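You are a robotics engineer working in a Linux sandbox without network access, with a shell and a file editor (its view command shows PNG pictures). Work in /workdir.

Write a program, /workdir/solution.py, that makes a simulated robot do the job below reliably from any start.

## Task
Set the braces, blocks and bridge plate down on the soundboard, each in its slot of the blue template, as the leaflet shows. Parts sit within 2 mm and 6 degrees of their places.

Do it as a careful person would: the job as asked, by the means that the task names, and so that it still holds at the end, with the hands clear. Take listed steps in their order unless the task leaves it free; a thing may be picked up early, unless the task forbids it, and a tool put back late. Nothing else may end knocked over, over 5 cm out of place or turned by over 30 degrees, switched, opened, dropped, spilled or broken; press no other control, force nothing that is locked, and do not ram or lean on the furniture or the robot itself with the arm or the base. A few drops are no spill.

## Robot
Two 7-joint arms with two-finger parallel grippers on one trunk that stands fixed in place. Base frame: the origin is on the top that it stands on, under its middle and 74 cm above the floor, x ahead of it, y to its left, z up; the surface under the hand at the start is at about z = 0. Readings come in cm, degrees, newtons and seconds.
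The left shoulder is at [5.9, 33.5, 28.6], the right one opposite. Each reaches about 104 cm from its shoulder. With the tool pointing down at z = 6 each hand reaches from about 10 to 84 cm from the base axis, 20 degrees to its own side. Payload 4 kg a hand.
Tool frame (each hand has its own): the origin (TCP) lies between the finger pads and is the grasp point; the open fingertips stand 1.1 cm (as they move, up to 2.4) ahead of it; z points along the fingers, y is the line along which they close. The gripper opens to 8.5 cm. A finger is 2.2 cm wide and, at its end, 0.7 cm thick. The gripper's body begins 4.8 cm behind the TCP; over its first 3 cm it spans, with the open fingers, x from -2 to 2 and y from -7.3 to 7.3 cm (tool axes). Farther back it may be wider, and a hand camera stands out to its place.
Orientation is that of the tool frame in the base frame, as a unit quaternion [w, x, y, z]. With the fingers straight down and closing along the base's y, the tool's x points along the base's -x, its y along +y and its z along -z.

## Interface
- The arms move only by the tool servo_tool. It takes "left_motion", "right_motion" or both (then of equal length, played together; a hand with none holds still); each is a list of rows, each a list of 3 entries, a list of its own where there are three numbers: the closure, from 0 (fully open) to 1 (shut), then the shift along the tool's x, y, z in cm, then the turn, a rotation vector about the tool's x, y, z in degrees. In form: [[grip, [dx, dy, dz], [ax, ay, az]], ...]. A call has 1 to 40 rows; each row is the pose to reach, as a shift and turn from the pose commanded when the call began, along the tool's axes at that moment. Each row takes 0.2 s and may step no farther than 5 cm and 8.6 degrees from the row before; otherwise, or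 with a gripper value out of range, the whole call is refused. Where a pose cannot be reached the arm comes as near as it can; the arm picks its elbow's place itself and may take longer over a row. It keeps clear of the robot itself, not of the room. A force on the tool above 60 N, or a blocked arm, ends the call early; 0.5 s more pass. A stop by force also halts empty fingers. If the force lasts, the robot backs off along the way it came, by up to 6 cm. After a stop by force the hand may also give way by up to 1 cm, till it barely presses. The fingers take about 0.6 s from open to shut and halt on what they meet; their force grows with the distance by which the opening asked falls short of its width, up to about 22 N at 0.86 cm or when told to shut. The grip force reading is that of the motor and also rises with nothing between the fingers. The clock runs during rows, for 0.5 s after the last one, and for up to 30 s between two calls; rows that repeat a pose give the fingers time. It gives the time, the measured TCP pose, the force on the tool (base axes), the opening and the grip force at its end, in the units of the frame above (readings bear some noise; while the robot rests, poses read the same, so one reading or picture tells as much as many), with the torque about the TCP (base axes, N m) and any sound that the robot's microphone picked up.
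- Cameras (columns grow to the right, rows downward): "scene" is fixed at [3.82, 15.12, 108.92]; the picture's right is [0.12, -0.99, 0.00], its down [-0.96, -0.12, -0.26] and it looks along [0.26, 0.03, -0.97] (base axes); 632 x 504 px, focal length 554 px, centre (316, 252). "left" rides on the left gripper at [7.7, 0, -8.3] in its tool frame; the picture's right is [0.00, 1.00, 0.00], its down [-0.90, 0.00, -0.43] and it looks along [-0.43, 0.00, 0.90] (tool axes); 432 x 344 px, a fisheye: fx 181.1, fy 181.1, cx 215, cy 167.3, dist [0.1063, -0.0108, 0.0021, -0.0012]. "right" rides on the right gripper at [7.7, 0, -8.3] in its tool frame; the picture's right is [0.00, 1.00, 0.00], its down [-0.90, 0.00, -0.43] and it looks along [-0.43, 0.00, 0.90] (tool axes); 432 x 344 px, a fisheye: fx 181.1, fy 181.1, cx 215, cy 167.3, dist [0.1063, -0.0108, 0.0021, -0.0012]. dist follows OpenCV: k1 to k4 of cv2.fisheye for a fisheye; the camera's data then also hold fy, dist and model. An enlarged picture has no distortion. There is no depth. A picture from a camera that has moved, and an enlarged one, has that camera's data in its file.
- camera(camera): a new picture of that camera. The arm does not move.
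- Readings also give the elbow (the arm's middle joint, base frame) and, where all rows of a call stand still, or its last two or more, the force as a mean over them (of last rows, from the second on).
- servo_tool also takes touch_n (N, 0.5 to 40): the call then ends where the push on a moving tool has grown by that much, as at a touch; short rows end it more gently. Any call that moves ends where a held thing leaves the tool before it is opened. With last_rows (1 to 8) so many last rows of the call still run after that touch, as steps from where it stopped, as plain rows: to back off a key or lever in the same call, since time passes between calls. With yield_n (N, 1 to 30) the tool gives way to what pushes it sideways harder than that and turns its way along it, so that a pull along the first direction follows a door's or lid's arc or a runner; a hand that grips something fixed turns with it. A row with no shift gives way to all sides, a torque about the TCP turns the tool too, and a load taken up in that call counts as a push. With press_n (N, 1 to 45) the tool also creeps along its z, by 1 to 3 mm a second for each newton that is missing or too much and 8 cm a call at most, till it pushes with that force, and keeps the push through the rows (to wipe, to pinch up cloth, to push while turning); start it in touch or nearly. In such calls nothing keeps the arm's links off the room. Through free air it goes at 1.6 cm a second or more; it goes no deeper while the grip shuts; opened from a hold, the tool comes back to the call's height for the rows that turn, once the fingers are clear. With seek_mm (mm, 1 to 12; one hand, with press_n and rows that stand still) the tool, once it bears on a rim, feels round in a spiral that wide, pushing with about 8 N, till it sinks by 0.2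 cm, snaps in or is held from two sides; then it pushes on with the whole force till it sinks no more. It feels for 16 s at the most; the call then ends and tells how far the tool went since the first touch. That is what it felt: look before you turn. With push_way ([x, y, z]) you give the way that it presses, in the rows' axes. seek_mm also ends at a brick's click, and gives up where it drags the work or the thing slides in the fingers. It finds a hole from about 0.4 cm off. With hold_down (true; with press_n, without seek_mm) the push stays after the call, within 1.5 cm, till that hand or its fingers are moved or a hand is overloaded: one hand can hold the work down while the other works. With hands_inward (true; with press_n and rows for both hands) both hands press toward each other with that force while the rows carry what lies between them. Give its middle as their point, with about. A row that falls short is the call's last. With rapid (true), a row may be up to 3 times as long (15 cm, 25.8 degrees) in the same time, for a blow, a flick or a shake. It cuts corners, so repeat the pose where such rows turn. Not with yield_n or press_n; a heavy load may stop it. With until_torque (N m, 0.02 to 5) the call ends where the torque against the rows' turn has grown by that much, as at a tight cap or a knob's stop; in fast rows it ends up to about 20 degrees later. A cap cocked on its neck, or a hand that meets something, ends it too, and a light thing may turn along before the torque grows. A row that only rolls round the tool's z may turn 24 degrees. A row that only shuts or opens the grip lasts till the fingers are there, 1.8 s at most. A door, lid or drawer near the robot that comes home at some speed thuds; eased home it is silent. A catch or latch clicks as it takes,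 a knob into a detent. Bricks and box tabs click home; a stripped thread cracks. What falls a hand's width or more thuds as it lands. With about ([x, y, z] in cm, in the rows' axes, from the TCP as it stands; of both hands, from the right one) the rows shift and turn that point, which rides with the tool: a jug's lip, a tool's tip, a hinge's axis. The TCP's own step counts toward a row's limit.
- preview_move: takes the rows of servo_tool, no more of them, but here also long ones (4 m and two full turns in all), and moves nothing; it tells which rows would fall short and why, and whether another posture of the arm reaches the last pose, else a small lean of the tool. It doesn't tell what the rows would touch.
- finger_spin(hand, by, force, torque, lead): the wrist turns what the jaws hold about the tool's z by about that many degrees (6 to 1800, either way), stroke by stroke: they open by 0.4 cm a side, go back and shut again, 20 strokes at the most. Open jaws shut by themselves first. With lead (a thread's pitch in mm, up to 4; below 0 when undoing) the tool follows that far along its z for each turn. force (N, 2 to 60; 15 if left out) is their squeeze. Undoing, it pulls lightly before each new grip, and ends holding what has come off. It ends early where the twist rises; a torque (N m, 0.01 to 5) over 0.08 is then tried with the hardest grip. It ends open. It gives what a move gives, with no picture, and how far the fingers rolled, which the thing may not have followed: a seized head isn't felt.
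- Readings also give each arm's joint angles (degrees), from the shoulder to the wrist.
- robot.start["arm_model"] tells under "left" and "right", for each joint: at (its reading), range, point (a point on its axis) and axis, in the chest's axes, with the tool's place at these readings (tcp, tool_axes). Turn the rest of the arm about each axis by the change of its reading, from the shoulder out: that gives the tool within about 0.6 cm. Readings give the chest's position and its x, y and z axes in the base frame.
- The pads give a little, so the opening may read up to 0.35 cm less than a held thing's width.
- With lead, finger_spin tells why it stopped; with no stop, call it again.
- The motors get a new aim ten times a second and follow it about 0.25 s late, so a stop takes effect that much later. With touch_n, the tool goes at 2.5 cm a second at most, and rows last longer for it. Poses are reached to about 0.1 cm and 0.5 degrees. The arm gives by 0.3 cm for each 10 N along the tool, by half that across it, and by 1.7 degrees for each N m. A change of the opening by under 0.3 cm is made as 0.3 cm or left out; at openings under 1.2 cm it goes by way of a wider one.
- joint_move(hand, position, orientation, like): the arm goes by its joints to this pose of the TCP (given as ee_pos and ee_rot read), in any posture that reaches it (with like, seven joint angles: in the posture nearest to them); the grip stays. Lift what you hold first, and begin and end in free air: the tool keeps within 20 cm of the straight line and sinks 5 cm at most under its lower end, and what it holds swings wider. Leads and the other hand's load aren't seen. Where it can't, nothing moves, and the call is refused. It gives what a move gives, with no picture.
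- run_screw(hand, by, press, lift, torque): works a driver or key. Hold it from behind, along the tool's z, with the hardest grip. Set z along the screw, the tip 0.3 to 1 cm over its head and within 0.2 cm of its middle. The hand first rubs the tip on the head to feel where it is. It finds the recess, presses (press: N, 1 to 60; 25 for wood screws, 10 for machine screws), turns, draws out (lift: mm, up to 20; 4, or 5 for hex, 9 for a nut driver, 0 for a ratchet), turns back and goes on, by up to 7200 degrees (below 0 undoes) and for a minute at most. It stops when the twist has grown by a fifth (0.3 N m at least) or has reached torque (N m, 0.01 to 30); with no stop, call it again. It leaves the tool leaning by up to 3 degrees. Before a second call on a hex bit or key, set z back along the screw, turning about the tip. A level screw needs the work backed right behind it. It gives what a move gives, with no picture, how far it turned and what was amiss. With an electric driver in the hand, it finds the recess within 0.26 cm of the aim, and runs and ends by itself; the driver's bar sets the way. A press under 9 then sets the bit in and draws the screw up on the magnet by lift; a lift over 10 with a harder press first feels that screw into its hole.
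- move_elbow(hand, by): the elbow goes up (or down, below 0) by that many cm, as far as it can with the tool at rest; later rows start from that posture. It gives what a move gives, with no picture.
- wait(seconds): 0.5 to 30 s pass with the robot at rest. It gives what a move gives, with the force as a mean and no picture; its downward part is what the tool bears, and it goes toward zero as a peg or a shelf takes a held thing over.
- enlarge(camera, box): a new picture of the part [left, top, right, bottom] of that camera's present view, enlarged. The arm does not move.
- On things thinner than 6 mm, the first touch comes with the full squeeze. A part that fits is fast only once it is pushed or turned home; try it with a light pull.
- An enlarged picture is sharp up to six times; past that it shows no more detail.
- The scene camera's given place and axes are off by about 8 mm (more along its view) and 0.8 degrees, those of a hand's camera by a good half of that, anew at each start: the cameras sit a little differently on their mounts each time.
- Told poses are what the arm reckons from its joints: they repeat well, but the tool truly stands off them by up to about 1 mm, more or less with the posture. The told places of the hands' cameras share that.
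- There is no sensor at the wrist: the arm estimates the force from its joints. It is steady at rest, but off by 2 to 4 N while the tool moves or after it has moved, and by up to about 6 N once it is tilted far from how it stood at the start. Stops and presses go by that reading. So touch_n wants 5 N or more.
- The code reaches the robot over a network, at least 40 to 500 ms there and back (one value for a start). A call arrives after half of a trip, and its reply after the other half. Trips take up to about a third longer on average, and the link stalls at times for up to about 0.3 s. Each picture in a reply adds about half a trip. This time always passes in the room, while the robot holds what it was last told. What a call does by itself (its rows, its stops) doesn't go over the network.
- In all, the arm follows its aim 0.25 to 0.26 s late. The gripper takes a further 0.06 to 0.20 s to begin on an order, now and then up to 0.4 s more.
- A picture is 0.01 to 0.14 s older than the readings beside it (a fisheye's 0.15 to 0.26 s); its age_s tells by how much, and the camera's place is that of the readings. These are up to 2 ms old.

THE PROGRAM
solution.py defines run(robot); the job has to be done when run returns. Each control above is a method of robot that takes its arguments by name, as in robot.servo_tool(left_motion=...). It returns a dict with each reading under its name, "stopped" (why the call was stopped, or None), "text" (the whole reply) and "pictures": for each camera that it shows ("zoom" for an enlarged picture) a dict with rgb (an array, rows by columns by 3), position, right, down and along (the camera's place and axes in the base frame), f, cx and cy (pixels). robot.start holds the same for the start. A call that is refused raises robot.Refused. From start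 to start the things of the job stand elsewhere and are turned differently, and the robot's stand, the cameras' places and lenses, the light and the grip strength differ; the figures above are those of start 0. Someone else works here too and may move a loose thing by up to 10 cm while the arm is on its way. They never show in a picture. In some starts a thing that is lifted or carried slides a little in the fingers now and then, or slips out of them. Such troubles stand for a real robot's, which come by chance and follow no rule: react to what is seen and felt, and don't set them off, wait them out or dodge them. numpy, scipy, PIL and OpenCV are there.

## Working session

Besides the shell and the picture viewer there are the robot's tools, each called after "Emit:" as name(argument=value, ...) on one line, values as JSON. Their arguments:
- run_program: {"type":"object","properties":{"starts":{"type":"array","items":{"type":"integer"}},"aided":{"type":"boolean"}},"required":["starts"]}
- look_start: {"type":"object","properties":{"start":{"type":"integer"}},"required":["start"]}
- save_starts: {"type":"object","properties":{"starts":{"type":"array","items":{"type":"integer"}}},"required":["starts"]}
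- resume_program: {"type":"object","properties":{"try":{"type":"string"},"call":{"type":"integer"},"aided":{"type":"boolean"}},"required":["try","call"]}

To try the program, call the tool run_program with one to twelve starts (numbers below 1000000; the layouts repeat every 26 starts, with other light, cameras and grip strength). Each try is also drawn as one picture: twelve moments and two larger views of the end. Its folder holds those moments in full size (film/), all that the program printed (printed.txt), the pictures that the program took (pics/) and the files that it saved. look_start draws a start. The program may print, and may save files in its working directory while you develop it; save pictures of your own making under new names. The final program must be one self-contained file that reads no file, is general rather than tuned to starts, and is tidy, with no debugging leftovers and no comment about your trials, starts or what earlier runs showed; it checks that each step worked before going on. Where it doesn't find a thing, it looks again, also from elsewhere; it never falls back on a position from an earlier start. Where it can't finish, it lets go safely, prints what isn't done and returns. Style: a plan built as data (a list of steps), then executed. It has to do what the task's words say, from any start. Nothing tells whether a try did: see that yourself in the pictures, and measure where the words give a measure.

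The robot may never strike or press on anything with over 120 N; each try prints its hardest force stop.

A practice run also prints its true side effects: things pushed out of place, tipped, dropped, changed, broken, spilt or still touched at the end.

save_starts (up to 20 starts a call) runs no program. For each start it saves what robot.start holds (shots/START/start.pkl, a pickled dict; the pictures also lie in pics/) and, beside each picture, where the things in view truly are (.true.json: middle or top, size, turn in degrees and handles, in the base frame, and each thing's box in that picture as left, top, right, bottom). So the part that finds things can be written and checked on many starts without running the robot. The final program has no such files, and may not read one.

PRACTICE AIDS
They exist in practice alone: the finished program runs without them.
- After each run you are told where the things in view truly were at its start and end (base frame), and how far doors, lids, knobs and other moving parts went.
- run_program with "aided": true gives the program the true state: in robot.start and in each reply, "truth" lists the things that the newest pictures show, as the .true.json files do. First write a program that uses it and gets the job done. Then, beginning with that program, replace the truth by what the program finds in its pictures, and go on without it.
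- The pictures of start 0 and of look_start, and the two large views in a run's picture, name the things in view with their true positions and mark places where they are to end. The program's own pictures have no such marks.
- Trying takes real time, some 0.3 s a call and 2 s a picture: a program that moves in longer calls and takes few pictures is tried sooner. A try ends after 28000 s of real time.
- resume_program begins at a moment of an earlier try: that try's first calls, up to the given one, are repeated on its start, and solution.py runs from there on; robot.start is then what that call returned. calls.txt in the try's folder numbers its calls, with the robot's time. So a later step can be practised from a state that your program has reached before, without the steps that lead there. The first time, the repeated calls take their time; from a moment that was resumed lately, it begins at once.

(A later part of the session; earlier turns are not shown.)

View /tmp/a.png

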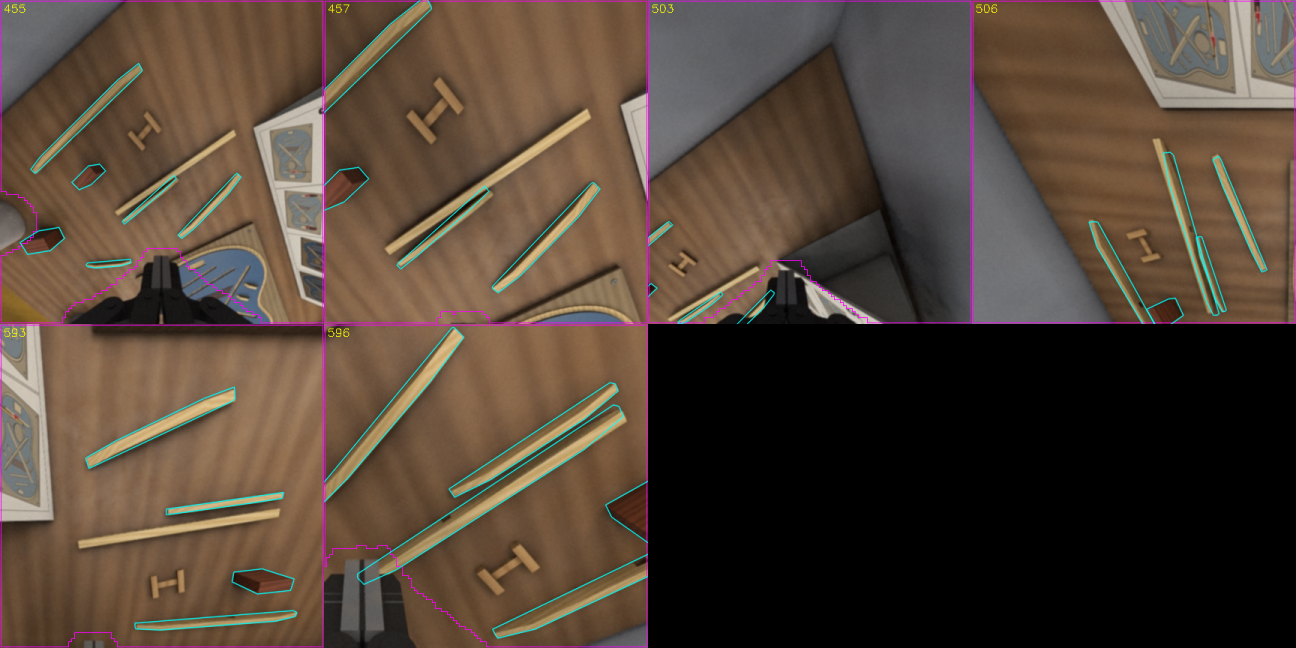

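```bash
cd /workdir; wc -l src/*; cat src/10_* src/20_*
```

```text
   125 src/10_geometry.py
   196 src/20_model.py
   143 src/30_arm.py
   236 src/40_vision.py
   256 src/45_parts.py
   178 src/50_room.py
   142 src/60_hand.py
   258 src/70_grasp.py
   293 src/80_worker.py
   385 src/90_job.py
  2212 total
"""Braces a guitar soundboard: every part goes into its slot of the blue template.

Lengths are in cm, angles in degrees; a pose is a 4 x 4 matrix in the base frame.
The hand cameras are calibrated on the template, the parts are found by colour and
measured by their edges, and each one is lined up with its slot as the camera sees both.
"""
import contextlib
import copy
import functools
import itertools
from collections import Counter
from dataclasses import dataclass, replace

import cv2
import numpy as np
from scipy.interpolate import CubicSpline
from scipy.spatial.distance import cdist
from scipy.spatial.transform import Rotation


# ---------------------------------------------------------------- geometry

def rot(turn):
    """The rotation matrix of a rotation vector."""
    return cv2.Rodrigues(np.radians(np.asarray(turn, float)))[0]


def turn_of(matrix):
    """The rotation vector of a rotation matrix or a pose."""
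    return Rotation.from_matrix(matrix[:3, :3]).as_rotvec(degrees=True)


def pose(shift=(0, 0, 0), turn=(0, 0, 0)):
    out = np.eye(4)
    out[:3, :3], out[:3, 3] = rot(turn), shift
    return out


def flat(x, y, z, yaw):
    return pose((x, y, z), (0, 0, yaw))


def from_axes(origin, axes):
    out = np.eye(4)
    out[:3, :3], out[:3, 3] = Rotation.from_matrix(np.transpose(axes)).as_matrix(), origin
    return out


def inv(frame):
    out = np.eye(4)
    out[:3, :3], out[:3, 3] = frame[:3, :3].T, -frame[:3, 3] @ frame[:3, :3]
    return out


def move(frame, points):
    return np.asarray(points) @ frame[:3, :3].T + frame[:3, 3]


def local(frame, points):
    return (np.asarray(points) - frame[:3, 3]) @ frame[:3, :3]


def shifted(frame, shift):
    return pose(shift) @ frame


def raised(frame, by):
    return shifted(frame, (0, 0, by))


def between(a, b, share):
    """The pose that far along the straight way from a to b."""
    step = inv(a) @ b
    return a @ pose(step[:3, 3] * share, turn_of(step) * share)


def heading(vector):
    return np.degrees(np.arctan2(vector[1], vector[0]))


def wrap(angle, period=360):
    return (angle + period / 2) % period - period / 2


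def unit(vectors):
    return vectors / np.maximum(np.linalg.norm(vectors, axis=-1, keepdims=True), 1e-9)


def gap_between(a, b):
    """How far two poses are apart: distance and angle."""
    return np.linalg.norm(a[:3, 3] - b[:3, 3]), np.linalg.norm(turn_of(inv(a) @ b))


def tangents(loop):
    return unit(np.roll(loop, -1, axis=0) - np.roll(loop, 1, axis=0))


def along_sides(polygon, spacing, margin):
    """Points on the sides of a closed polygon, clear of its corners, and the sides' directions."""
    points, ways = [], []
    for a, b in zip(polygon, np.roll(polygon, -1, axis=0)):
        length = np.linalg.norm(b - a)
        if length > 2 * margin:
            runs = np.linspace(margin, length - margin, max(3, int(length / spacing)))
            points += [a + unit(b - a) * run for run in runs]
            ways += [unit(b - a)] * len(runs)
    return np.array(points), np.array(ways)


def robust_fit(errors, start, spread, scale, rounds=4):
    """Gauss-Newton on errors(x), with outliers weighed down and a prior of `spread` about zero."""
    x = np.array(start, float)
    first = errors(x)
    slopes = np.array([(errors(x + 1e-4 * step) - first) / 1e-4 for step in np.eye(len(x))]).T
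    prior = np.diag(1 / np.square(spread))
    for _ in range(rounds):
        miss = errors(x)
        weight = 1 / (scale ** 2 + miss ** 2)
        x -= np.linalg.solve(slopes.T @ (slopes * weight[:, None]) + prior,
                             slopes.T @ (weight * miss) + prior @ x)
    return x


POINTING_DOWN = pose(turn=(0, 180, 0))
HALF_TURN = pose(turn=(0, 0, 180))


# ---------------------------------------------------------------- the parts and the template

BOARD_TOP = 1.2
TEMPLATE_TOP = 1.85
SLOT_DEPTH = 0.4
SLOT_PLAY = 0.05
NOTCH_X = 2.26
REST_SIZE = (4.4, 3.2, 0.8)


@dataclass(eq=False)
class Shape:
    """A kind of part. Its frame lies in the middle of the underside, with x along it and z up."""
    name: str
    corners: np.ndarray      # the first four go round the underside
    pale: bool               # spruce, or else a dark wood
    tip_height: float        # where the fingertips take it, over the underside
    reversible: bool = True  # fits its slot either way round
    notch_z: float = 0       # the height of the middle of its notch, which lies at NOTCH_X

    def size(self):
        return np.ptp(self.corners, axis=0)

    def edge_points(self):
        return np.vstack([along_sides(ring, 1.0, 0)[0] for ring in (self.corners[:4], self.corners[-4:])])


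def rectangle(length, width, z):
    return np.array([(x * length / 2, y * width / 2, z) for x, y in ((-1, -1), (1, -1), (1, 1), (-1, 1))])


def cuboid(length, width, height):
    return np.vstack([rectangle(length, width, 0), rectangle(length, width, height)])


def brace(name, length, width, height, notch_z=0):
    ridge = rectangle(length - 2 * min(0.22 * length, 3.5), width, height)
    return Shape(name, np.vstack([cuboid(length, width, 0.6), ridge]), True, 0.6, not notch_z, notch_z)


PLATE = Shape("bridge plate", np.array([(x, y, z) for z in (0, 0.5) for x, y in
                                        ((-2.8, -1.2), (2.8, -1.2), (5.2, 1.2), (-5.2, 1.2))]),
              pale=False, tip_height=0.12, reversible=False)
SHORT_BRACE = brace("short brace", 3.4, 0.6, 1.3)
WIDE_BRACE = brace("wide cross brace", 23.8, 0.9, 1.5, notch_z=1.1)
SLIM_BRACE = brace("slim cross brace", 23.8, 0.7, 1.5, notch_z=0.35)
LONG_TONE_BAR = brace("long tone bar", 13.26, 0.6, 1.4)
SHORT_TONE_BAR = brace("short tone bar", 10.0, 0.6, 1.4)
TRANSVERSE_BAR = brace("transverse bar", 15.6, 0.9, 1.7)
TAIL_BLOCK = Shape("tail block", cuboid(3.8, 1.4, 5), pale=False, tip_height=2.2)
NECK_BLOCK = Shape("neck block", cuboid(4.6, 2.6, 5), pale=False, tip_height=2.2)


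@dataclass(eq=False)
class Step:
    """A part and its slot. The template's frame lies on top at the crossing, x toward the neck."""
    shape: Shape
    x: float
    y: float
    yaw: float

    @property
    def seat(self):
        return flat(self.x, self.y, -SLOT_DEPTH, self.yaw)

    @property
    def rim(self):
        corners = self.shape.corners[:4]
        ahead, behind = (unit(np.roll(corners, by, axis=0) - corners) for by in (-1, 1))
        outward = -(ahead + behind) / np.cross(ahead, behind)[:, 2:]
        return move(raised(self.seat, SLOT_DEPTH), corners + SLOT_PLAY * outward)


# In the order of the leaflet.
PLAN = [
    Step(PLATE, -5.407, 0, 90),
    Step(SHORT_BRACE, 8.06, 4.16, 0),
    Step(SHORT_BRACE, 8.06, -4.16, 0),
    Step(SHORT_BRACE, -2.024, 5.99, 45),
    Step(SHORT_BRACE, -4.726, 8.694, 45),
    Step(SHORT_BRACE, -2.024, -5.99, -45),
    Step(SHORT_BRACE, -4.726, -8.694, -45),
    Step(WIDE_BRACE, -1.6, -1.6, 45),
    Step(SLIM_BRACE, -1.6, 1.6, -45),
    Step(LONG_TONE_BAR, -9.71, 0.5, 101.31),
    Step(SHORT_TONE_BAR, -12.51, -1.3, 101.53),
    Step(TRANSVERSE_BAR, 10.915, 0, 90),
    Step(TAIL_BLOCK, -15.815, 0, 90),
    Step(NECK_BLOCK, 14.12, 0, 90),
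]

BOARD_CORNERS = cuboid(37, 28, BOARD_TOP) - (0.5, 0, TEMPLATE_TOP)
HALF_OUTLINE = [(16.3, 0), (16.04, 4.18), (14.13, 8.11), (9.36, 9.51), (3.91, 8.44), (-0.29, 9.32),
                (-3.97, 11.41), (-7.17, 12.47), (-10.8, 12.33), (-14.56, 10.15), (-16.89, 5.51), (-17.51, 0)]


def template_outline():
    """Clockwise, so that the blue lies to the right of it, as of the slots' rims."""
    knots = [(x, -y, 0) for x, y in HALF_OUTLINE] + [(x, y, 0) for x, y in HALF_OUTLINE[-2::-1]]
    curve = CubicSpline(np.linspace(0, 1, len(knots)), knots, bc_type="periodic")
    return curve(np.linspace(0, 1, 480, endpoint=False))


OUTLINE = template_outline()
SOUNDHOLE = np.array([move(flat(5.91, 0, 0, angle), (3.1, 0, 0)) for angle in range(0, 360, 8)])


def template_edges():
    """Points on the edges of the blue, and the edges' directions."""
    runs = [along_sides(step.rim, 0.22, 0.18) for step in PLAN]
    runs += [(curve, tangents(curve)) for curve in (OUTLINE, SOUNDHOLE)]
    points, ways = (np.vstack(column) for column in zip(*runs))
    off_crossing = np.linalg.norm(points, axis=1) > 0.9
    return points[off_crossing], ways[off_crossing]


TEMPLATE_EDGES = template_edges()


class Area:
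    """A level surface at the height `top`, drawn from polygons in the template's frame."""

    def __init__(self, top, filled, cleared=()):
        outside = np.ones((801, 801), np.uint8)
        for polygons, value in (([filled], 0), (cleared, 1)):
            for polygon in polygons:
                cv2.fillPoly(outside, [(polygon[:, :2] * 20 + 400).round().astype(np.int32)], value)
        self.top, self.distances = top, cv2.distanceTransform(outside, cv2.DIST_L2, 5) / 20

    def distance(self, points):
        """How far the points are from it, seen from above."""
        mapped = points[..., :2].clip(-20, 20)
        columns, rows = np.moveaxis((mapped * 20 + 400).round().astype(int), -1, 0)
        return self.distances[rows, columns] + abs(points[..., :2] - mapped).max(axis=-1)

    def under(self, points):
        return self.distance(points) == 0


BLUE = Area(TEMPLATE_TOP, OUTLINE, [SOUNDHOLE] + [step.rim for step in PLAN])
TEMPLATE = Area(TEMPLATE_TOP, OUTLINE, [SOUNDHOLE])
SOUNDBOARD = Area(TEMPLATE_TOP - SLOT_DEPTH, OUTLINE + np.cross((0, 0, 0.8), tangents(OUTLINE)), [SOUNDHOLE])
BOARD = Area(BOARD_TOP, BOARD_CORNERS[:4])
LAYERS = (BOARD, SOUNDBOARD, TEMPLATE)


@dataclass(eq=False)
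class Stance:
    """A way in which a shape can lie on a level surface."""
    shape: Shape
    frame: np.ndarray  # of the part, over the middle of the face that it lies on
    standing: bool

    def size(self):
        return np.ptp(move(self.frame, self.shape.corners), axis=0)


@functools.cache
def stances_of(shape):
    """Standing first, then fallen."""
    length, width, height = shape.size
    fallen = [pose((0, height / 2, width / 2), (90, 0, 0)), pose((-height / 2, 0, length / 2), (0, 90, 0))]
    return [Stance(shape, pose(), True)] + [Stance(shape, frame, False)
                                            for frame in fallen[:0 if shape is PLATE else 1 if shape.pale else 2]]


def standing(shape):
    return stances_of(shape)[0]


@dataclass(eq=False)
class Part:
    stance: Stance
    foot: np.ndarray            # the middle of the face that it lies on
    facing_known: bool = False  # of a cross brace: its notch has been seen

    @property
    def shape(self):
        return self.stance.shape

    @property
    def frame(self):
        return self.foot @ self.stance.frame

    @property
    def corners(self):
        return move(self.frame, self.shape.corners)

    @property
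    def middle(self):
        return move(self.foot, (0, 0, self.stance.size[2] / 2))
```

```bash
cd /workdir; cat src/30_* src/40_*
```

```text
# ---------------------------------------------------------------- the robot's shape

FULL_OPENING = 8.5
PAD_WIDTH = 2.2
LENS = np.array((7.7, 0, -8.3))
LENS_AXIS = np.array((-0.43, 0, 0.9))
PARKING = np.array((0, -20, 0, 75, 0, 90, 0.0))  # high over its own foot, out of the other arm's way


def tip_reach(opening):
    """How far the fingertips stand ahead of the TCP: they swing on a parallel linkage."""
    return np.sqrt(5.715 ** 2 - (opening / 2 - 0.49) ** 2) - 3.265


def beads(a, b, radius, spacing=None):
    """Spheres (x, y, z, radius) along a line."""
    count = int(np.linalg.norm(np.subtract(b, a)) / (spacing or radius * 0.7)) + 2
    return np.c_[np.linspace(a, b, count), np.full(count, radius)]


def as_spheres(points):
    points = np.reshape(points, (-1, 3))
    return np.c_[points, np.zeros(len(points))]


def placed(frames, spheres):
    """The spheres, riding on one pose or on each of many."""
    centres = spheres[:, :3] @ np.swapaxes(frames[..., :3, :3], -1, -2) + frames[..., None, :3, 3]
    return np.concatenate([centres, np.broadcast_to(spheres[:, 3:], centres[..., :1].shape)], axis=-1)


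def lowest(spheres):
    return (spheres[:, 2] - spheres[:, 3]).min()


@functools.cache
def hand_shape(opening):
    """Spheres that fill the gripper and its cameras, in the tool frame."""
    half, tip = opening / 2, tip_reach(opening)
    swing = np.arcsin(3.76 / 5.715) - np.arcsin((half - 0.49) / 5.715) - np.radians(6.8)
    knuckle = (3.06 + 3.17 * np.cos(swing), -8.35 + 3.17 * np.sin(swing))
    joint = (half + 2.55, tip - 5.1)
    finger = [beads((-1.05, half + out, tip - up), (1.05, half + out, tip - up), 0.05, 0.6)
              for up in (0.05, 0.6, 1.2, 1.8) for out in (0.05, 0.68 + 0.3 * up)]
    for x in (-0.6, 0.6):
        finger += [beads((x, half + 0.8, tip - 2.6), (x, *joint), 0.8, 0.8),
                   beads((x, *joint), (x, *knuckle), 0.85, 0.8),
                   beads((x, *knuckle), (x, 3.06, -8.35), 0.8, 1.2),
                   beads((2 * x, half + 0.8, tip - 3.6), (2 * x, 1.3, -7.7), 0.8, 1.5)]
    finger = np.vstack(finger)
    return np.vstack([finger, finger * (1, -1, 1, 1),
                      beads((0, -1.8, -6.8), (0, 1.8, -6.8), 2.0),
                      beads((0, 0, -10.5), (0, 0, -17), 4.0),
                      beads((5.3, -2.8, -15.1), (5.3, 2.8, -15.1), 2.1),
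                      beads((4.0, 0, -11.5), (7.0, 0, -10.5), 1.2),
                      [(8.7, 0, -10, 2.3)]])


def loaded_hand(opening, shape, held):
    """The spheres of the gripper, and points along the edges of the part that it holds at the pose `held`."""
    return np.vstack([hand_shape(round(opening, 1)), as_spheres(move(held, shape.edge_points))])


HAND_ROUGHLY = np.array([(0, 0, -1, 4.5), (0, -4, -6, 4), (0, 4, -6, 4), (2, 0, -14, 6.5), (8, 0, -10, 3)])
CAMERA_POST = np.vstack([beads((0, 0, 0), (0, 0, 8), 5.2, 2), beads((0, 0, 12), (-22, 0, 100), 3.0, 3),
                         beads((-10, -1.5, 12), (6.6, -1.5, 12), 1.8, 2), beads((-10, 1.5, 12), (6.6, 1.5, 12), 1.8, 2)])


class Chain:
    """The joints of one arm."""

    def __init__(self, model, chest):
        self.zero = np.array(model["at"], float)
        self.points = move(chest, model["point"])
        self.axes = unit(np.array(model["axis"]) @ chest[:3, :3].T)
        self.tool = chest @ from_axes(model["tcp"], model["tool_axes"])
        self.range = np.array(model["range"], float)
        self.handy_range = (np.maximum(self.range[:, 0] + 3, (-180, -60, -120, 30, -120, -20, -180)),
                            self.range[:, 1] - 3)
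        self.shoulder = np.r_[self.points[0, :2], self.points[1, 2]]
        self.upper, self.fore = (np.linalg.norm(self.points[a] - self.points[a + 2]) for a in (1, 3))
        self.hand = np.linalg.norm(self.tool[:3, 3] - self.points[5])
        foot = self.shoulder * (1, 1, 0)
        self.column = np.vstack([beads(foot, foot + (0, 0, 17), 4.8, 1.7),
                                 beads(foot - (1.5, 0, 0), foot - (1.5, 0, -9), 4.2, 3),
                                 beads(foot + (0, 0, 21), self.shoulder, 6.0)])

    def forward(self, angles):
        """The tool's pose, and a point and the axis of each joint; for one posture or many."""
        turns = np.subtract(angles, self.zero)[..., None] * self.axes
        links = np.zeros(turns.shape[:-1] + (4, 4))
        links[..., :3, :3] = Rotation.from_rotvec(turns.reshape(-1, 3), True).as_matrix().reshape(turns.shape + (3,))
        links[..., :3, 3] = self.points - (links[..., :3, :3] @ self.points[..., None])[..., 0]
        links[..., 3, 3] = 1
        for joint in range(1, 7):
            links[..., joint, :, :] = links[..., joint - 1, :, :] @ links[..., joint, :, :]
        points = (links[..., :3, :3] @ self.points[..., None])[..., 0] + links[..., :3, 3]
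        return links[..., 6, :, :] @ self.tool, points, (links[..., :3, :3] @ self.axes[..., None])[..., 0]

    def slack(self, angles):
        """The least distance of a joint from the end of its range."""
        return min((angles - self.range[:, 0]).min(), (self.range[:, 1] - angles).min())

    def follow(self, goal, angles):
        """The posture next to `angles`, with the same swivel, that puts the tool at `goal`; or None."""
        angles, free = np.array(angles, float), [0, 1, 3, 4, 5, 6]
        for _ in range(15):
            tool, points, axes = self.forward(angles)
            miss = np.r_[goal[:3, 3] - tool[:3, 3], np.radians(turn_of(goal @ inv(tool))) * 30]
            if np.linalg.norm(miss) < 0.03:
                return angles
            slopes = np.c_[np.cross(axes, tool[:3, 3] - points), axes * 30].T[:, free]
            step = np.degrees(slopes.T @ np.linalg.solve(slopes @ slopes.T + np.eye(6), miss))
            angles[free] += step * min(1, 30 / abs(step).max())
        return None

    def posture(self, goal, swivel=0):
        """An elbow-up posture for `goal`, well within the joints' ranges; or None."""
        reach = goal[:3, 3] - self.hand * goal[:3, 2] - self.shoulder
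        span = np.linalg.norm(reach)
        cosine = (span ** 2 - self.upper ** 2 - self.fore ** 2) / (2 * self.upper * self.fore)
        if not np.cos(np.radians(self.range[3, 1] - 2)) < cosine < 0.96:
            return None
        bend = np.degrees(np.arccos(cosine))
        lift = np.degrees(np.arcsin(reach[2] / span) + np.arccos(
            (span ** 2 + self.upper ** 2 - self.fore ** 2) / (2 * span * self.upper)))
        angles = np.array([heading(reach) * self.axes[0, 2], 90 - lift, swivel, bend, 0, 90 + lift - bend, 0])
        tool, _, axes = self.forward(angles)
        angles[6] = heading((inv(tool) @ goal)[:2, 0]) * np.sign(axes[6] @ tool[:3, 2])
        angles = self.follow(goal, angles)
        return None if angles is None or self.slack(wrap(angles)) < 3 else wrap(angles)

    def body(self, angles, riding):
        """Spheres of the upper arm, forearm and wrist, and of what rides on the tool, for each posture."""
        tools, points, _ = self.forward(np.atleast_2d(angles))
        links = []
        for a, b, shares, radius in ((1, 3, np.linspace(0.5, 1, 5), 6.3), (3, 5, np.linspace(0, 1, 8), 5.0),
                                     (5, 6, np.linspace(0, 1, 7), 4.3)):
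            centres = points[:, a, None] + shares[:, None] * (points[:, b] - points[:, a])[:, None]
            links.append(np.dstack([centres, np.full(centres.shape[:2], radius)]))
        return np.concatenate(links + [placed(tools, riding)], axis=1)


# ---------------------------------------------------------------- pictures

TABLE_COLOUR = np.float32((1.27, 1, 0.75))


class Camera:
    """How a camera truly sits against its told pose, and its colour cast."""

    def __init__(self, picture):
        self.offset = np.eye(4)
        rgb = cv2.blur(picture["rgb"], (5, 5)).reshape(-1, 3).astype(np.float32)
        red, green, blue = rgb.T
        wood = rgb[(red > 60) & (red < 245) & (red > 1.35 * blue) & (red > 1.15 * green)]
        cast = np.median(wood / wood[:, 1:2], axis=0) if len(wood) > 200 else TABLE_COLOUR
        self.gains = TABLE_COLOUR / cast


class View:
    """A hand's picture, with its colour cast taken out."""

    def __init__(self, picture, camera, tool):
        self.picture, self.camera, self.tool = picture, camera, tool
        self.told = from_axes(move(tool, LENS), [picture["right"], picture["down"], picture["along"]])
        self.rgb = cv2.GaussianBlur(picture["rgb"] * camera.gains, (0, 0), 0.6)
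        self.hidden = None  # the mask of what the robot hides

    @property
    def eye(self):
        return self.told @ self.camera.offset

    def pixels(self, rays):
        """Where points in the camera's frame show."""
        lens = self.picture
        if lens.get("model") == "fisheye":
            side = np.linalg.norm(rays[..., :2], axis=-1, keepdims=True) + 1e-9
            angle = np.arctan2(side, rays[..., 2:])
            offsets = rays[..., :2] / side * angle * np.polyval([*lens["dist"][::-1], 1], angle ** 2)
        else:
            offsets = rays[..., :2] / np.maximum(rays[..., 2:], 1e-3)
        return offsets * lens["f"] + (lens["cx"], lens["cy"])

    def project(self, points):
        return self.pixels(local(self.eye, points))

    def rays(self, pixels):
        """The directions in which an enlarged picture's pixels look."""
        offsets = (pixels - (self.picture["cx"], self.picture["cy"])) / self.picture["f"]
        return unit(offsets @ self.eye[:3, :2].T + self.eye[:3, 2])

    def on_plane(self, pixels, z):
        rays = self.rays(pixels)
        return self.eye[:3, 3] + rays * ((z - self.eye[2, 3]) / np.minimum(rays[..., 2:], -0.05))

    def grain(self, point):
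        """The size of a pixel at that point."""
        return np.maximum(local(self.eye, point)[..., 2], 1) / self.picture["f"]

    def span(self, length):
        """How many pixels that length takes up on the table, in the middle of an enlarged picture."""
        return length / self.grain(self.on_plane(np.divide(self.rgb.shape[1::-1], 2), 1))

    def outline(self, corners):
        """The outline of a convex solid, clockwise in the picture."""
        return cv2.convexHull(self.project(corners).astype(np.float32))[:, 0]

    def cover(self, solids):
        """The mask of convex solids, each given by its corners."""
        mask = np.zeros(self.rgb.shape[:2], np.uint8)
        for corners in solids:
            if local(self.eye, corners)[:, 2].max() > 1:
                cv2.fillConvexPoly(mask, (self.outline(corners).clip(-1e5, 1e5) * 8).astype(np.int32), 1, shift=3)
        return mask

    def behind(self, spheres):
        """The mask of what spheres hide."""
        height, width = self.rgb.shape[:2]
        rays = self.rays(np.dstack(np.meshgrid(np.arange(1.5, width, 4), np.arange(1.5, height, 4))))
        centres, radii = spheres[:, :3] - self.eye[:3, 3], spheres[:, 3] + 0.15
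        grazing = (centres ** 2).sum(axis=1) - radii ** 2
        hit = (rays @ centres[grazing > 1].T > np.sqrt(grazing[grazing > 1])).any(axis=-1)
        return cv2.resize(cv2.dilate(hit.astype(np.uint8), None), (width, height), interpolation=cv2.INTER_NEAREST)

    def spared(self, mask, points):
        """Which points show outside the mask."""
        pixels = self.project(points)
        columns, rows = np.moveaxis(pixels.round().clip(0, np.subtract(mask.shape[::-1], 1)).astype(int), -1, 0)
        return self.holds(pixels) & (mask[rows, columns] == 0)

    def sees_well(self, point, slant=48):
        """Whether the camera is near enough to a point, and steeply enough over it, to measure a part there."""
        way = self.eye[:3, 3] - point
        return np.linalg.norm(way) < min(45, way[2] / np.cos(np.radians(slant)))

    def holds(self, pixels):
        return ((pixels > 1) & (pixels < np.subtract(self.rgb.shape[1::-1], 2))).all(axis=-1)

    def colours(self, pixels):
        """The colours at a 2D array of pixels; black outside the picture."""
        return cv2.remap(self.rgb, pixels.clip(-9, 9999).astype(np.float32), None, cv2.INTER_LINEAR)


def is_blue(rgb):
    return (rgb[..., 2] > 1.08 * rgb[..., 0] + 3) & (rgb[..., 1] > rgb[..., 0])


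def is_wood(rgb):
    return rgb[..., 0] > 1.25 * rgb[..., 2] + 6


def blueness(rgb):
    """About zero on all woods."""
    return rgb[..., 2] - 0.62 * rgb[..., 0]


def paleness(rgb):
    """Zero on the table, also in shade or glare; above on spruce, below on the dark woods."""
    return rgb @ np.float32((-0.47, 1, -0.54)) / (rgb.mean(axis=-1) + 10)


def greenness(rgb):
    """Lower on the blocks than on anything round them."""
    return (rgb[..., 1] - rgb[..., 0]) / (rgb[..., 1] + rgb[..., 0] + 10)


def floor_grid(cell, z=0.0):
    """Points on a level plane over all of the table that can be reached; x by rows, y by columns."""
    x, y = np.meshgrid(np.arange(-25, 95, cell), np.arange(-75, 110, cell), indexing="ij")
    return np.dstack([x, y, np.full_like(x, z)])


@dataclass
class Edges:
    """Points of a model, and where across its edges a view shows them."""
    view: View
    points: np.ndarray
    pixels: np.ndarray
    normals: np.ndarray  # in cm a pixel

    def errors(self, frame, eye):
        return ((self.view.pixels(local(eye, move(frame, self.points))) - self.pixels) * self.normals).sum(axis=1)


def trace(view, frame, points, ways, reach, tone, accept):
    """Looks for edges within `reach`: the tone steps up to the right of their ways.

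    accept(inner, outer) judges the colours on both sides.
    """
    if not len(points):
        return Edges(view, points, points[:, :2], points[:, :2])
    pixels, scale = view.project(move(frame, points)), 1 / view.grain(move(frame, points))
    along = unit(view.project(move(frame, points + 0.01 * ways)) - pixels)
    across = along[:, ::-1] * (-1, 1)
    steps = np.linspace(-1, 1, 33)
    spans = np.maximum(reach * scale, 3.5)
    lines = pixels[:, None] + (across * spans[:, None])[:, None] * steps[:, None]
    colours = np.mean([view.colours(lines + along[:, None] * side) for side in (-1, 0, 1)], axis=0)
    tones = tone(colours)
    rise = tones - (tones[:, :5].mean(axis=1) + tones[:, -5:].mean(axis=1))[:, None] / 2
    last = np.minimum(32 - np.argmax(rise[:, ::-1] < 0, axis=1), 31)
    low, high = (rise[np.arange(len(rise)), last + by] for by in (0, 1))
    found = steps[last] - low / np.maximum(high - low, 1e-6) / 16
    good = (view.holds(lines).all(axis=1) & (abs(found) < 0.75)
            & accept(colours[:, :5].mean(axis=1), colours[:, -5:].mean(axis=1)))
    return Edges(view, points[good], (pixels + across * (found * spans)[:, None])[good],
                 (across / scale[:, None])[good])


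def wood_on_blue(inner, outer):
    return is_blue(outer) & ((blueness(inner) < 0.3 * blueness(outer)) | (inner[..., 0] > inner[..., 2] + 10))


def block_on_anything(inner, outer):
    return greenness(inner) < np.minimum(-0.13, greenness(outer) - 0.04)


def grown(mask, by):
    return cv2.dilate(mask, None, iterations=by)


# ---------------------------------------------------------------- seeing the template

def spot_template(views):
    """The template's rough pose, from the pattern of blue and wood; None where no view shows it."""
    cell, half = 0.4, 56
    grid = floor_grid(cell, TEMPLATE_TOP)
    pattern = np.zeros((2 * half + 1, 2 * half + 1), np.float32)
    cells = [(curve[:, 1::-1] / cell + half).round().astype(np.int32)
             for curve in [OUTLINE * 1.1, OUTLINE, SOUNDHOLE] + [step.rim for step in PLAN]]
    for index, polygon in enumerate(cells):
        cv2.fillPoly(pattern, [polygon], 1 if index == 1 else -2)
    pattern /= abs(pattern).sum()
    best = 0.3, None
    for view in views:
        colours = view.colours(view.project(grid))
        seen = is_blue(colours).astype(np.float32) - is_wood(colours)
        for yaw in range(0, 360, 3):
            turned = cv2.warpAffine(pattern, cv2.getRotationMatrix2D((half, half), yaw, 1), pattern.shape)
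            _, score, _, (column, row) = cv2.minMaxLoc(cv2.matchTemplate(seen, turned, cv2.TM_CCORR))
            if score > best[0]:
                best = score, flat(*grid[row + half, column + half], yaw)
    return best[1]


def trace_template(view, template, reach, hidden):
    points, ways = TEMPLATE_EDGES
    free = view.spared(hidden, move(template, points))
    return trace(view, template, points[free], ways[free], reach, blueness, wood_on_blue)


def calibrate(views, template, solids):
    """Fits the camera's offset and the template's pose to views from several sides.

    Returns that pose, or None where the views do not agree.
    """
    camera = views[0].camera
    spread = np.r_[[0.4] * 3, [0.5] * 3, 2, 2, 4, ([0.04] * 3 + [0.08] * 3) * len(views)]
    x = np.zeros(len(spread))

    def frames(x):
        return [pose(own[:3]) @ template @ flat(x[6], x[7], 0, x[8]) @ pose(turn=own[3:])
                for own in x[9:].reshape(-1, 6)]

    def errors(x):
        return np.concatenate([edges.errors(frame, edges.view.told @ pose(x[:3], x[3:6]))
                               for edges, frame in zip(traced, frames(x))])

    for reach in (1.2, 0.8, 0.5, 0.3, 0.25):
        camera.offset = pose(x[:3], x[3:6])
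        traced = [trace_template(view, frame, reach, grown(view.hidden | view.cover(solids), 4))
                  for view, frame in zip(views, frames(x))]
        x = robust_fit(errors, x, spread, reach / 10)
    camera.offset = pose(x[:3], x[3:6])
    agree = np.median(abs(errors(x))) < 0.03 and min(len(edges.points) for edges in traced) > 80
    return template @ flat(x[6], x[7], 0, x[8]) if agree else None
```

```bash
cd /workdir; cat src/45_*
```

```text
# ---------------------------------------------------------------- seeing the loose parts

STANCES = [stance for shape in dict.fromkeys(step.shape for step in PLAN) if shape is not SLIM_BRACE
           for stance in stances_of(shape)]


NUDGES = np.array(list(itertools.product(np.linspace(-1.4, 1.4, 15), np.linspace(-1.4, 1.4, 15), [0])))


@dataclass(eq=False)
class Patch:
    """Pixels of pale or of dark wood in a view."""
    view: View
    pale: bool
    mask: np.ndarray
    free: np.ndarray   # where nothing is in front
    clear: np.ndarray  # where, besides, such wood stands out from its ground

    def __post_init__(self):
        self.mask = self.mask & self.clear

    def pixels(self):
        return np.argwhere(self.mask)[:, ::-1]

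    def border(self):
        return grown(1 - self.mask, 1) & self.mask

    def rim(self):
        """The pixels of its border where it is seen to end."""
        return np.argwhere(self.border & ~grown(1 - self.clear, 2))[:, ::-1]

    def without(self, mask):
        return replace(self, free=self.free & (1 - mask), clear=self.clear & (1 - mask))

    def pieces(self, bridging):
        """Its connected pieces; gaps of twice `bridging` pixels, and narrow strips out of sight, do not part them."""
        across = int(np.clip(self.view.span(0.3), 4, 12)) * bridging
        joined = grown(self.mask, bridging) | (grown(self.mask, across) & (1 - self.clear))
        labels = cv2.connectedComponents(joined)[1] * self.mask
        return [replace(self, mask=np.uint8(labels == label))
                for label in np.flatnonzero(np.bincount(labels.ravel()) > 20) if label]

    def at(self, part):
        """The pieces of it that overlap the part."""
        labels = cv2.connectedComponents(self.mask)[1]
        met = labels[(self.view.cover([part.corners]) & self.mask) > 0]
        return replace(self, mask=np.uint8(np.isin(labels, np.unique(met))))

    def shown(self, part):
        """The share of the part's outline that could show."""
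        area = cv2.contourArea(self.view.outline(part.corners))
        return cv2.countNonZero(self.view.cover([part.corners]) & self.clear) / max(area, 1)

    def takes_in(self, part):
        """Whether most of the part is in sight, and a little beyond both of its ends."""
        runs = np.linspace(-1, 1, 21) * (part.stance.size[0] / 2 + 0.7 * self.pale)
        free = self.view.spared(1 - self.free, part.middle + np.outer(runs, part.foot[:3, 0]))
        return free[0] and free[-1] and free.mean() > 0.6

    def overlap(self, part):
        """The share that the patch and the part's outline have in common."""
        model = self.view.cover([part.corners]) & self.clear
        return cv2.countNonZero(model & self.mask) / max(cv2.countNonZero(model | self.mask), 1)

    def match(self, part):
        """The overlap, less a toll on the widest gap between the outlines, which tells slender parts apart."""
        if not self.pale:
            return self.overlap(part) - (0.07 if part.shape is PLATE else 0.14)
        model = self.view.cover([part.corners]) & self.clear
        gaps = [cv2.distanceTransform(1 - a, cv2.DIST_L2, 3)[b > 0]
                for a, b in ((model, self.mask), (self.mask, model))]
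        gap = np.sort(np.r_[(*gaps, np.zeros(12))])[-12]  # a few stray pixels do not count
        return self.overlap(part) - 0.7 * max(0, gap - 1.5) * self.view.grain(part.middle)

    def slid(self, part):
        """The part, slid and turned on the level till its outline lies on the patch's."""
        def foot(x):
            middle = part.middle * (1, 1, 0)
            return flat(*(middle + (x[0], x[1], 0)), x[2]) @ shifted(part.foot, -middle)

        def errors(x):
            polygon = self.view.outline(move(foot(x), corners))
            normals = unit(np.roll(polygon, -1, axis=0) - polygon)[:, ::-1] * (1, -1)
            return (rim @ normals.T - (polygon * normals).sum(axis=1)).max(axis=1)

        rim, corners, x = self.rim[::len(self.rim) // 300 + 1], local(part.foot, part.corners), np.zeros(3)
        for scale in (4, 2, 1, 1):
            x = robust_fit(errors, x, (2, 2, 20), scale, rounds=2)
        return replace(part, foot=foot(x))

    def fitted(self, part, rested):
        """The part where it explains the patch, resting on what lies under it there."""
        for _ in range(2):
            part = self.slid(part)
            resting, sight = rested(part), self.view.eye[:3, 3] - part.middle
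            rise = resting.middle[2] - part.middle[2]
            if abs(rise) < 0.05:
                return resting
            part = replace(resting, foot=shifted(resting.foot, sight * (1, 1, 0) * rise / sight[2]))
        return self.slid(part)

    def nestled(self, part):
        """The part, nudged to where it covers most of the patch and least of what shows bare."""
        model = np.argwhere(self.view.cover([part.corners]))[:, ::-1]
        if not len(model):
            return part
        shifts = self.view.project(part.middle + NUDGES) - self.view.project(part.middle)
        pixels = np.float32(model[::len(model) // 100 + 1] + shifts[:, None])
        wood, clear = (cv2.remap(mask, pixels, None, cv2.INTER_NEAREST).mean(axis=1) for mask in (self.mask, self.clear))
        return replace(part, foot=shifted(part.foot, NUDGES[np.argmax(3 * wood - 2 * clear)]))

    def refitted(self, part, rested):
        """The part in whichever stance and turn explains the patch clearly best."""
        guesses = [guess for stance in stances_of(part.shape) for guess in self.guesses(stance, rested)]
        fits = [self.fitted(guess, rested) for guess in [part] + guesses]
        return max(fits, key=lambda fit: self.match(fit) + 0.05 * (fit is fits[0]))

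    def guesses(self, stance, rested):
        """The likeliest ways in which a shape in that stance could make the patch."""
        length, spots = stance.size.max(), self.view.on_plane(self.pixels[::3], stance.size[2] / 2)
        ground = rested(Part(standing(SHORT_BRACE), pose(spots.mean(axis=0)))).foot[2, 3]
        spots = self.view.on_plane(self.pixels[::3], ground + stance.size[2] / 2)[:, :2]
        axes = np.linalg.eigh(np.cov(spots.T))[1]
        runs = spots @ axes
        middle = axes @ (runs.min(axis=0) + runs.max(axis=0)) / 2
        partial = length < 6 and len(self.rim) < 0.85 * self.border.sum()
        if not (0.4 if partial else 0.7) * length < np.ptp(runs[:, 1]) < 1.15 * length + (1 if self.pale else 3):
            return []
        turns = range(0, 360 if self.pale else 180, 15) if partial or length < 6 and not self.pale else (0, 180)
        parts = [Part(stance, flat(*middle, ground, heading(axes[:, 1]) + turn)) for turn in turns]
        return sorted(map(self.nestled, parts) if partial else parts, key=self.overlap)[-2 - partial:]

    def recognised(self, rested, missing):
        """The part that explains the patch; or None. Those of the `missing` lengths need not show as fully."""
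        def merit(part):
            sought = part.shape.size[0] in missing
            shown, needed = self.shown(part), 0.2 if sought and self.pale and part.foot[2, 3] > 1 else 0.75
            if shown < needed or not self.takes_in(part):
                return 0
            return self.match(part) - 0.05 * (not part.stance.standing and shown > 0.75) - 0.04 * (not sought)

        cut_off = grown(self.view.hidden, 1)[self.border > 0].mean()
        if len(self.rim) < 12 or cut_off > (0.25 if self.pale else 0.1):
            return None
        parts = [self.fitted(guess, rested) for stance in STANCES if stance.shape.pale == self.pale
                 for guess in self.guesses(stance, rested)]
        best = max(parts, key=merit, default=None)
        if best is None or merit(best) < 0.68:
            return None
        plausible = best.stance.standing or best.foot[2, 3] > 1 or self.view.sees_well(best.middle, slant=28)
        return best if plausible else None


def woods(view, template):
    """All the pale and all the dark wood that a view shows, apart from the table's and the board's own."""
    free, pixels = 1 - view.hidden, np.dstack(np.meshgrid(*map(np.arange, view.rgb.shape[1::-1])))
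    low, floor, top = (local(template, view.on_plane(pixels, layer.top)) for layer in LAYERS)
    blue = BLUE.under(top) | BLUE.under(floor)
    spruce = grown(np.uint8((SOUNDBOARD.under(floor) | SOUNDBOARD.under(low)) & ~blue), 2)
    board = grown(view.cover([move(template, BOARD_CORNERS)]), 2) > 0
    tone = cv2.GaussianBlur(paleness(view.rgb), (0, 0), 0.5)
    plain = is_wood(view.rgb) & (free > spruce)
    table_tone, board_tone = (np.median(np.r_[tone[zone & plain & (abs(tone - usual) < 0.025)], [usual] * 3000])
                              for zone, usual in ((~board, 0), (board, 0.032)))
    limit = np.where(blue, 0.01, np.where(board, board_tone + 0.019, table_tone + 0.027))
    red, _, bluish = np.moveaxis(view.rgb, -1, 0)
    glow = tone * (view.rgb.mean(axis=-1) + 10)
    halo = glow < 0.22 * grown(glow, 2)  # of bright spruce, blurred into the shade beside it
    pale = tidied((tone > limit) & (red > 1.1 * bluish + 1) & ~halo, 1)
    dark = tidied((tone < table_tone - 0.028) & (red > 1.02 * bluish), int(np.clip(view.span(0.2), 1, 8)))
    return Patch(view, True, pale, free, free & (1 - spruce)), Patch(view, False, dark, free, free)


def tidied(mask, closing):
    """The mask without specks, and with gaps of twice `closing` pixels filled."""
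    return cv2.morphologyEx(cv2.medianBlur(np.uint8(mask), 3), cv2.MORPH_CLOSE, None, iterations=closing)


def notch_evidence(view, part):
    """How much more of the table than of spruce shows where the part should have its notch."""
    _, width, height = part.shape.size
    near = np.sign(local(part.frame, view.eye[:3, 3])[1]) * width / 2
    y, z = (near, 0.3) if part.shape.notch_z < height / 2 else (-near, 1.25)
    runs = np.linspace(-0.5, 0.5, 11)[:, None] + np.linspace(-0.2, 0.2, 5)
    tones = [paleness(view.colours(view.project(move(part.frame, np.dstack(
        [x + runs, np.full_like(runs, y), np.full_like(runs, z)])))).mean(axis=1)).min() for x in (NOTCH_X, -NOTCH_X)]
    return tones[1] - tones[0]


# ---------------------------------------------------------------- seeing a part over the template

def silhouette(view, frame, corners, spacing=0.12):
    """Points of a convex solid on its outline in the view, and the outline's directions there."""
    order = cv2.convexHull(view.project(move(frame, corners)).astype(np.float32), returnPoints=False)[:, 0]
    return along_sides(corners[order[::-1]], spacing, 0.1)


def fit_template(view, template, solids):
    """The template's pose as this view shows it; or None."""
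    x, hidden = np.zeros(4), grown(view.hidden | view.cover(solids), 5)
    for reach in (0.4, 0.25):
        edges = trace_template(view, template @ flat(*x), reach, hidden)
        if len(edges.points) < 30:
            return None
        x = robust_fit(lambda x: edges.errors(template @ flat(*x), view.eye), x, (0.3, 0.3, 0.05, 0.4), 0.03)
    return template @ flat(*x)


def fit_held(view, frame, shape):
    """The pose of a part that the fingers hold by its sides, as it shows against the blue; or None."""
    def slipped(x):
        return frame @ flat(x[0], x[1], 0, x[2])

    def errors(x):
        return edges.errors(slipped(x), view.eye)

    x = np.zeros(3)
    for reach in (0.6, 0.35, 0.2):
        edges = trace(view, slipped(x), *silhouette(view, slipped(x), shape.corners), reach, blueness, wood_on_blue)
        if len(edges.points) < 4:
            return None
        x = robust_fit(errors, x, (0.5, 0.05, 0.5), reach / 7)
    beyond_end = np.sign(local(frame, view.eye[:3, 3])[0]) * (shape.size[0] / 2 + 0.4)
    end_in_view = view.holds(view.project(move(frame, (beyond_end, 0, 0.5))))
    fitting, on_end = abs(errors(x)) < 0.04, abs(errors(x + (1, 0, 0)) - errors(x)) > 0.25
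    found = fitting.mean() > 0.5 and abs(x[0]) < 0.45 and (not end_in_view or (fitting & on_end).sum() > 1)
    return slipped(x) if found else None


def ground_behind(eye, points):
    """Where the lines of sight through the points meet the template; all in its frame."""
    return eye + (points - eye) * (eye[2] / (eye[2] - points[:, 2:]))


def shows_seated(view, template, step, others):
    """Whether a view from the side shows the part's upper outline where it belongs; None if it cannot tell."""
    seat, eye = template @ step.seat, local(template, view.eye[:3, 3])
    points, ways = silhouette(view, seat, np.vstack([local(step.seat, step.rim), step.shape.corners[4:]]))
    chosen = (points[:, 2] > SLOT_DEPTH + 0.05) & view.spared(grown(view.hidden, 6), move(seat, points))
    if step.shape in (TAIL_BLOCK, NECK_BLOCK):
        chosen &= abs(ways[:, 0]) > 0.7
        tolerance, colours = 0.11, (greenness, block_on_anything)
    else:
        behind = ground_behind(eye, move(step.seat, points))
        chosen &= (BLUE.under(behind) & BLUE.under(behind + 0.45 * unit((behind - eye) * (1, 1, 0)))
                   & view.spared(grown(view.cover(others), 6), move(seat, points)))
        tolerance, colours = 0.09, (blueness, wood_on_blue)
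    if chosen.sum() < 8:
        return None
    miss = abs(trace(view, seat, points[chosen], ways[chosen], 0.25, *colours).errors(seat, view.eye))
    return (miss < tolerance + 0.5 * view.grain(seat[:3, 3])).sum() > 0.65 * chosen.sum()
```

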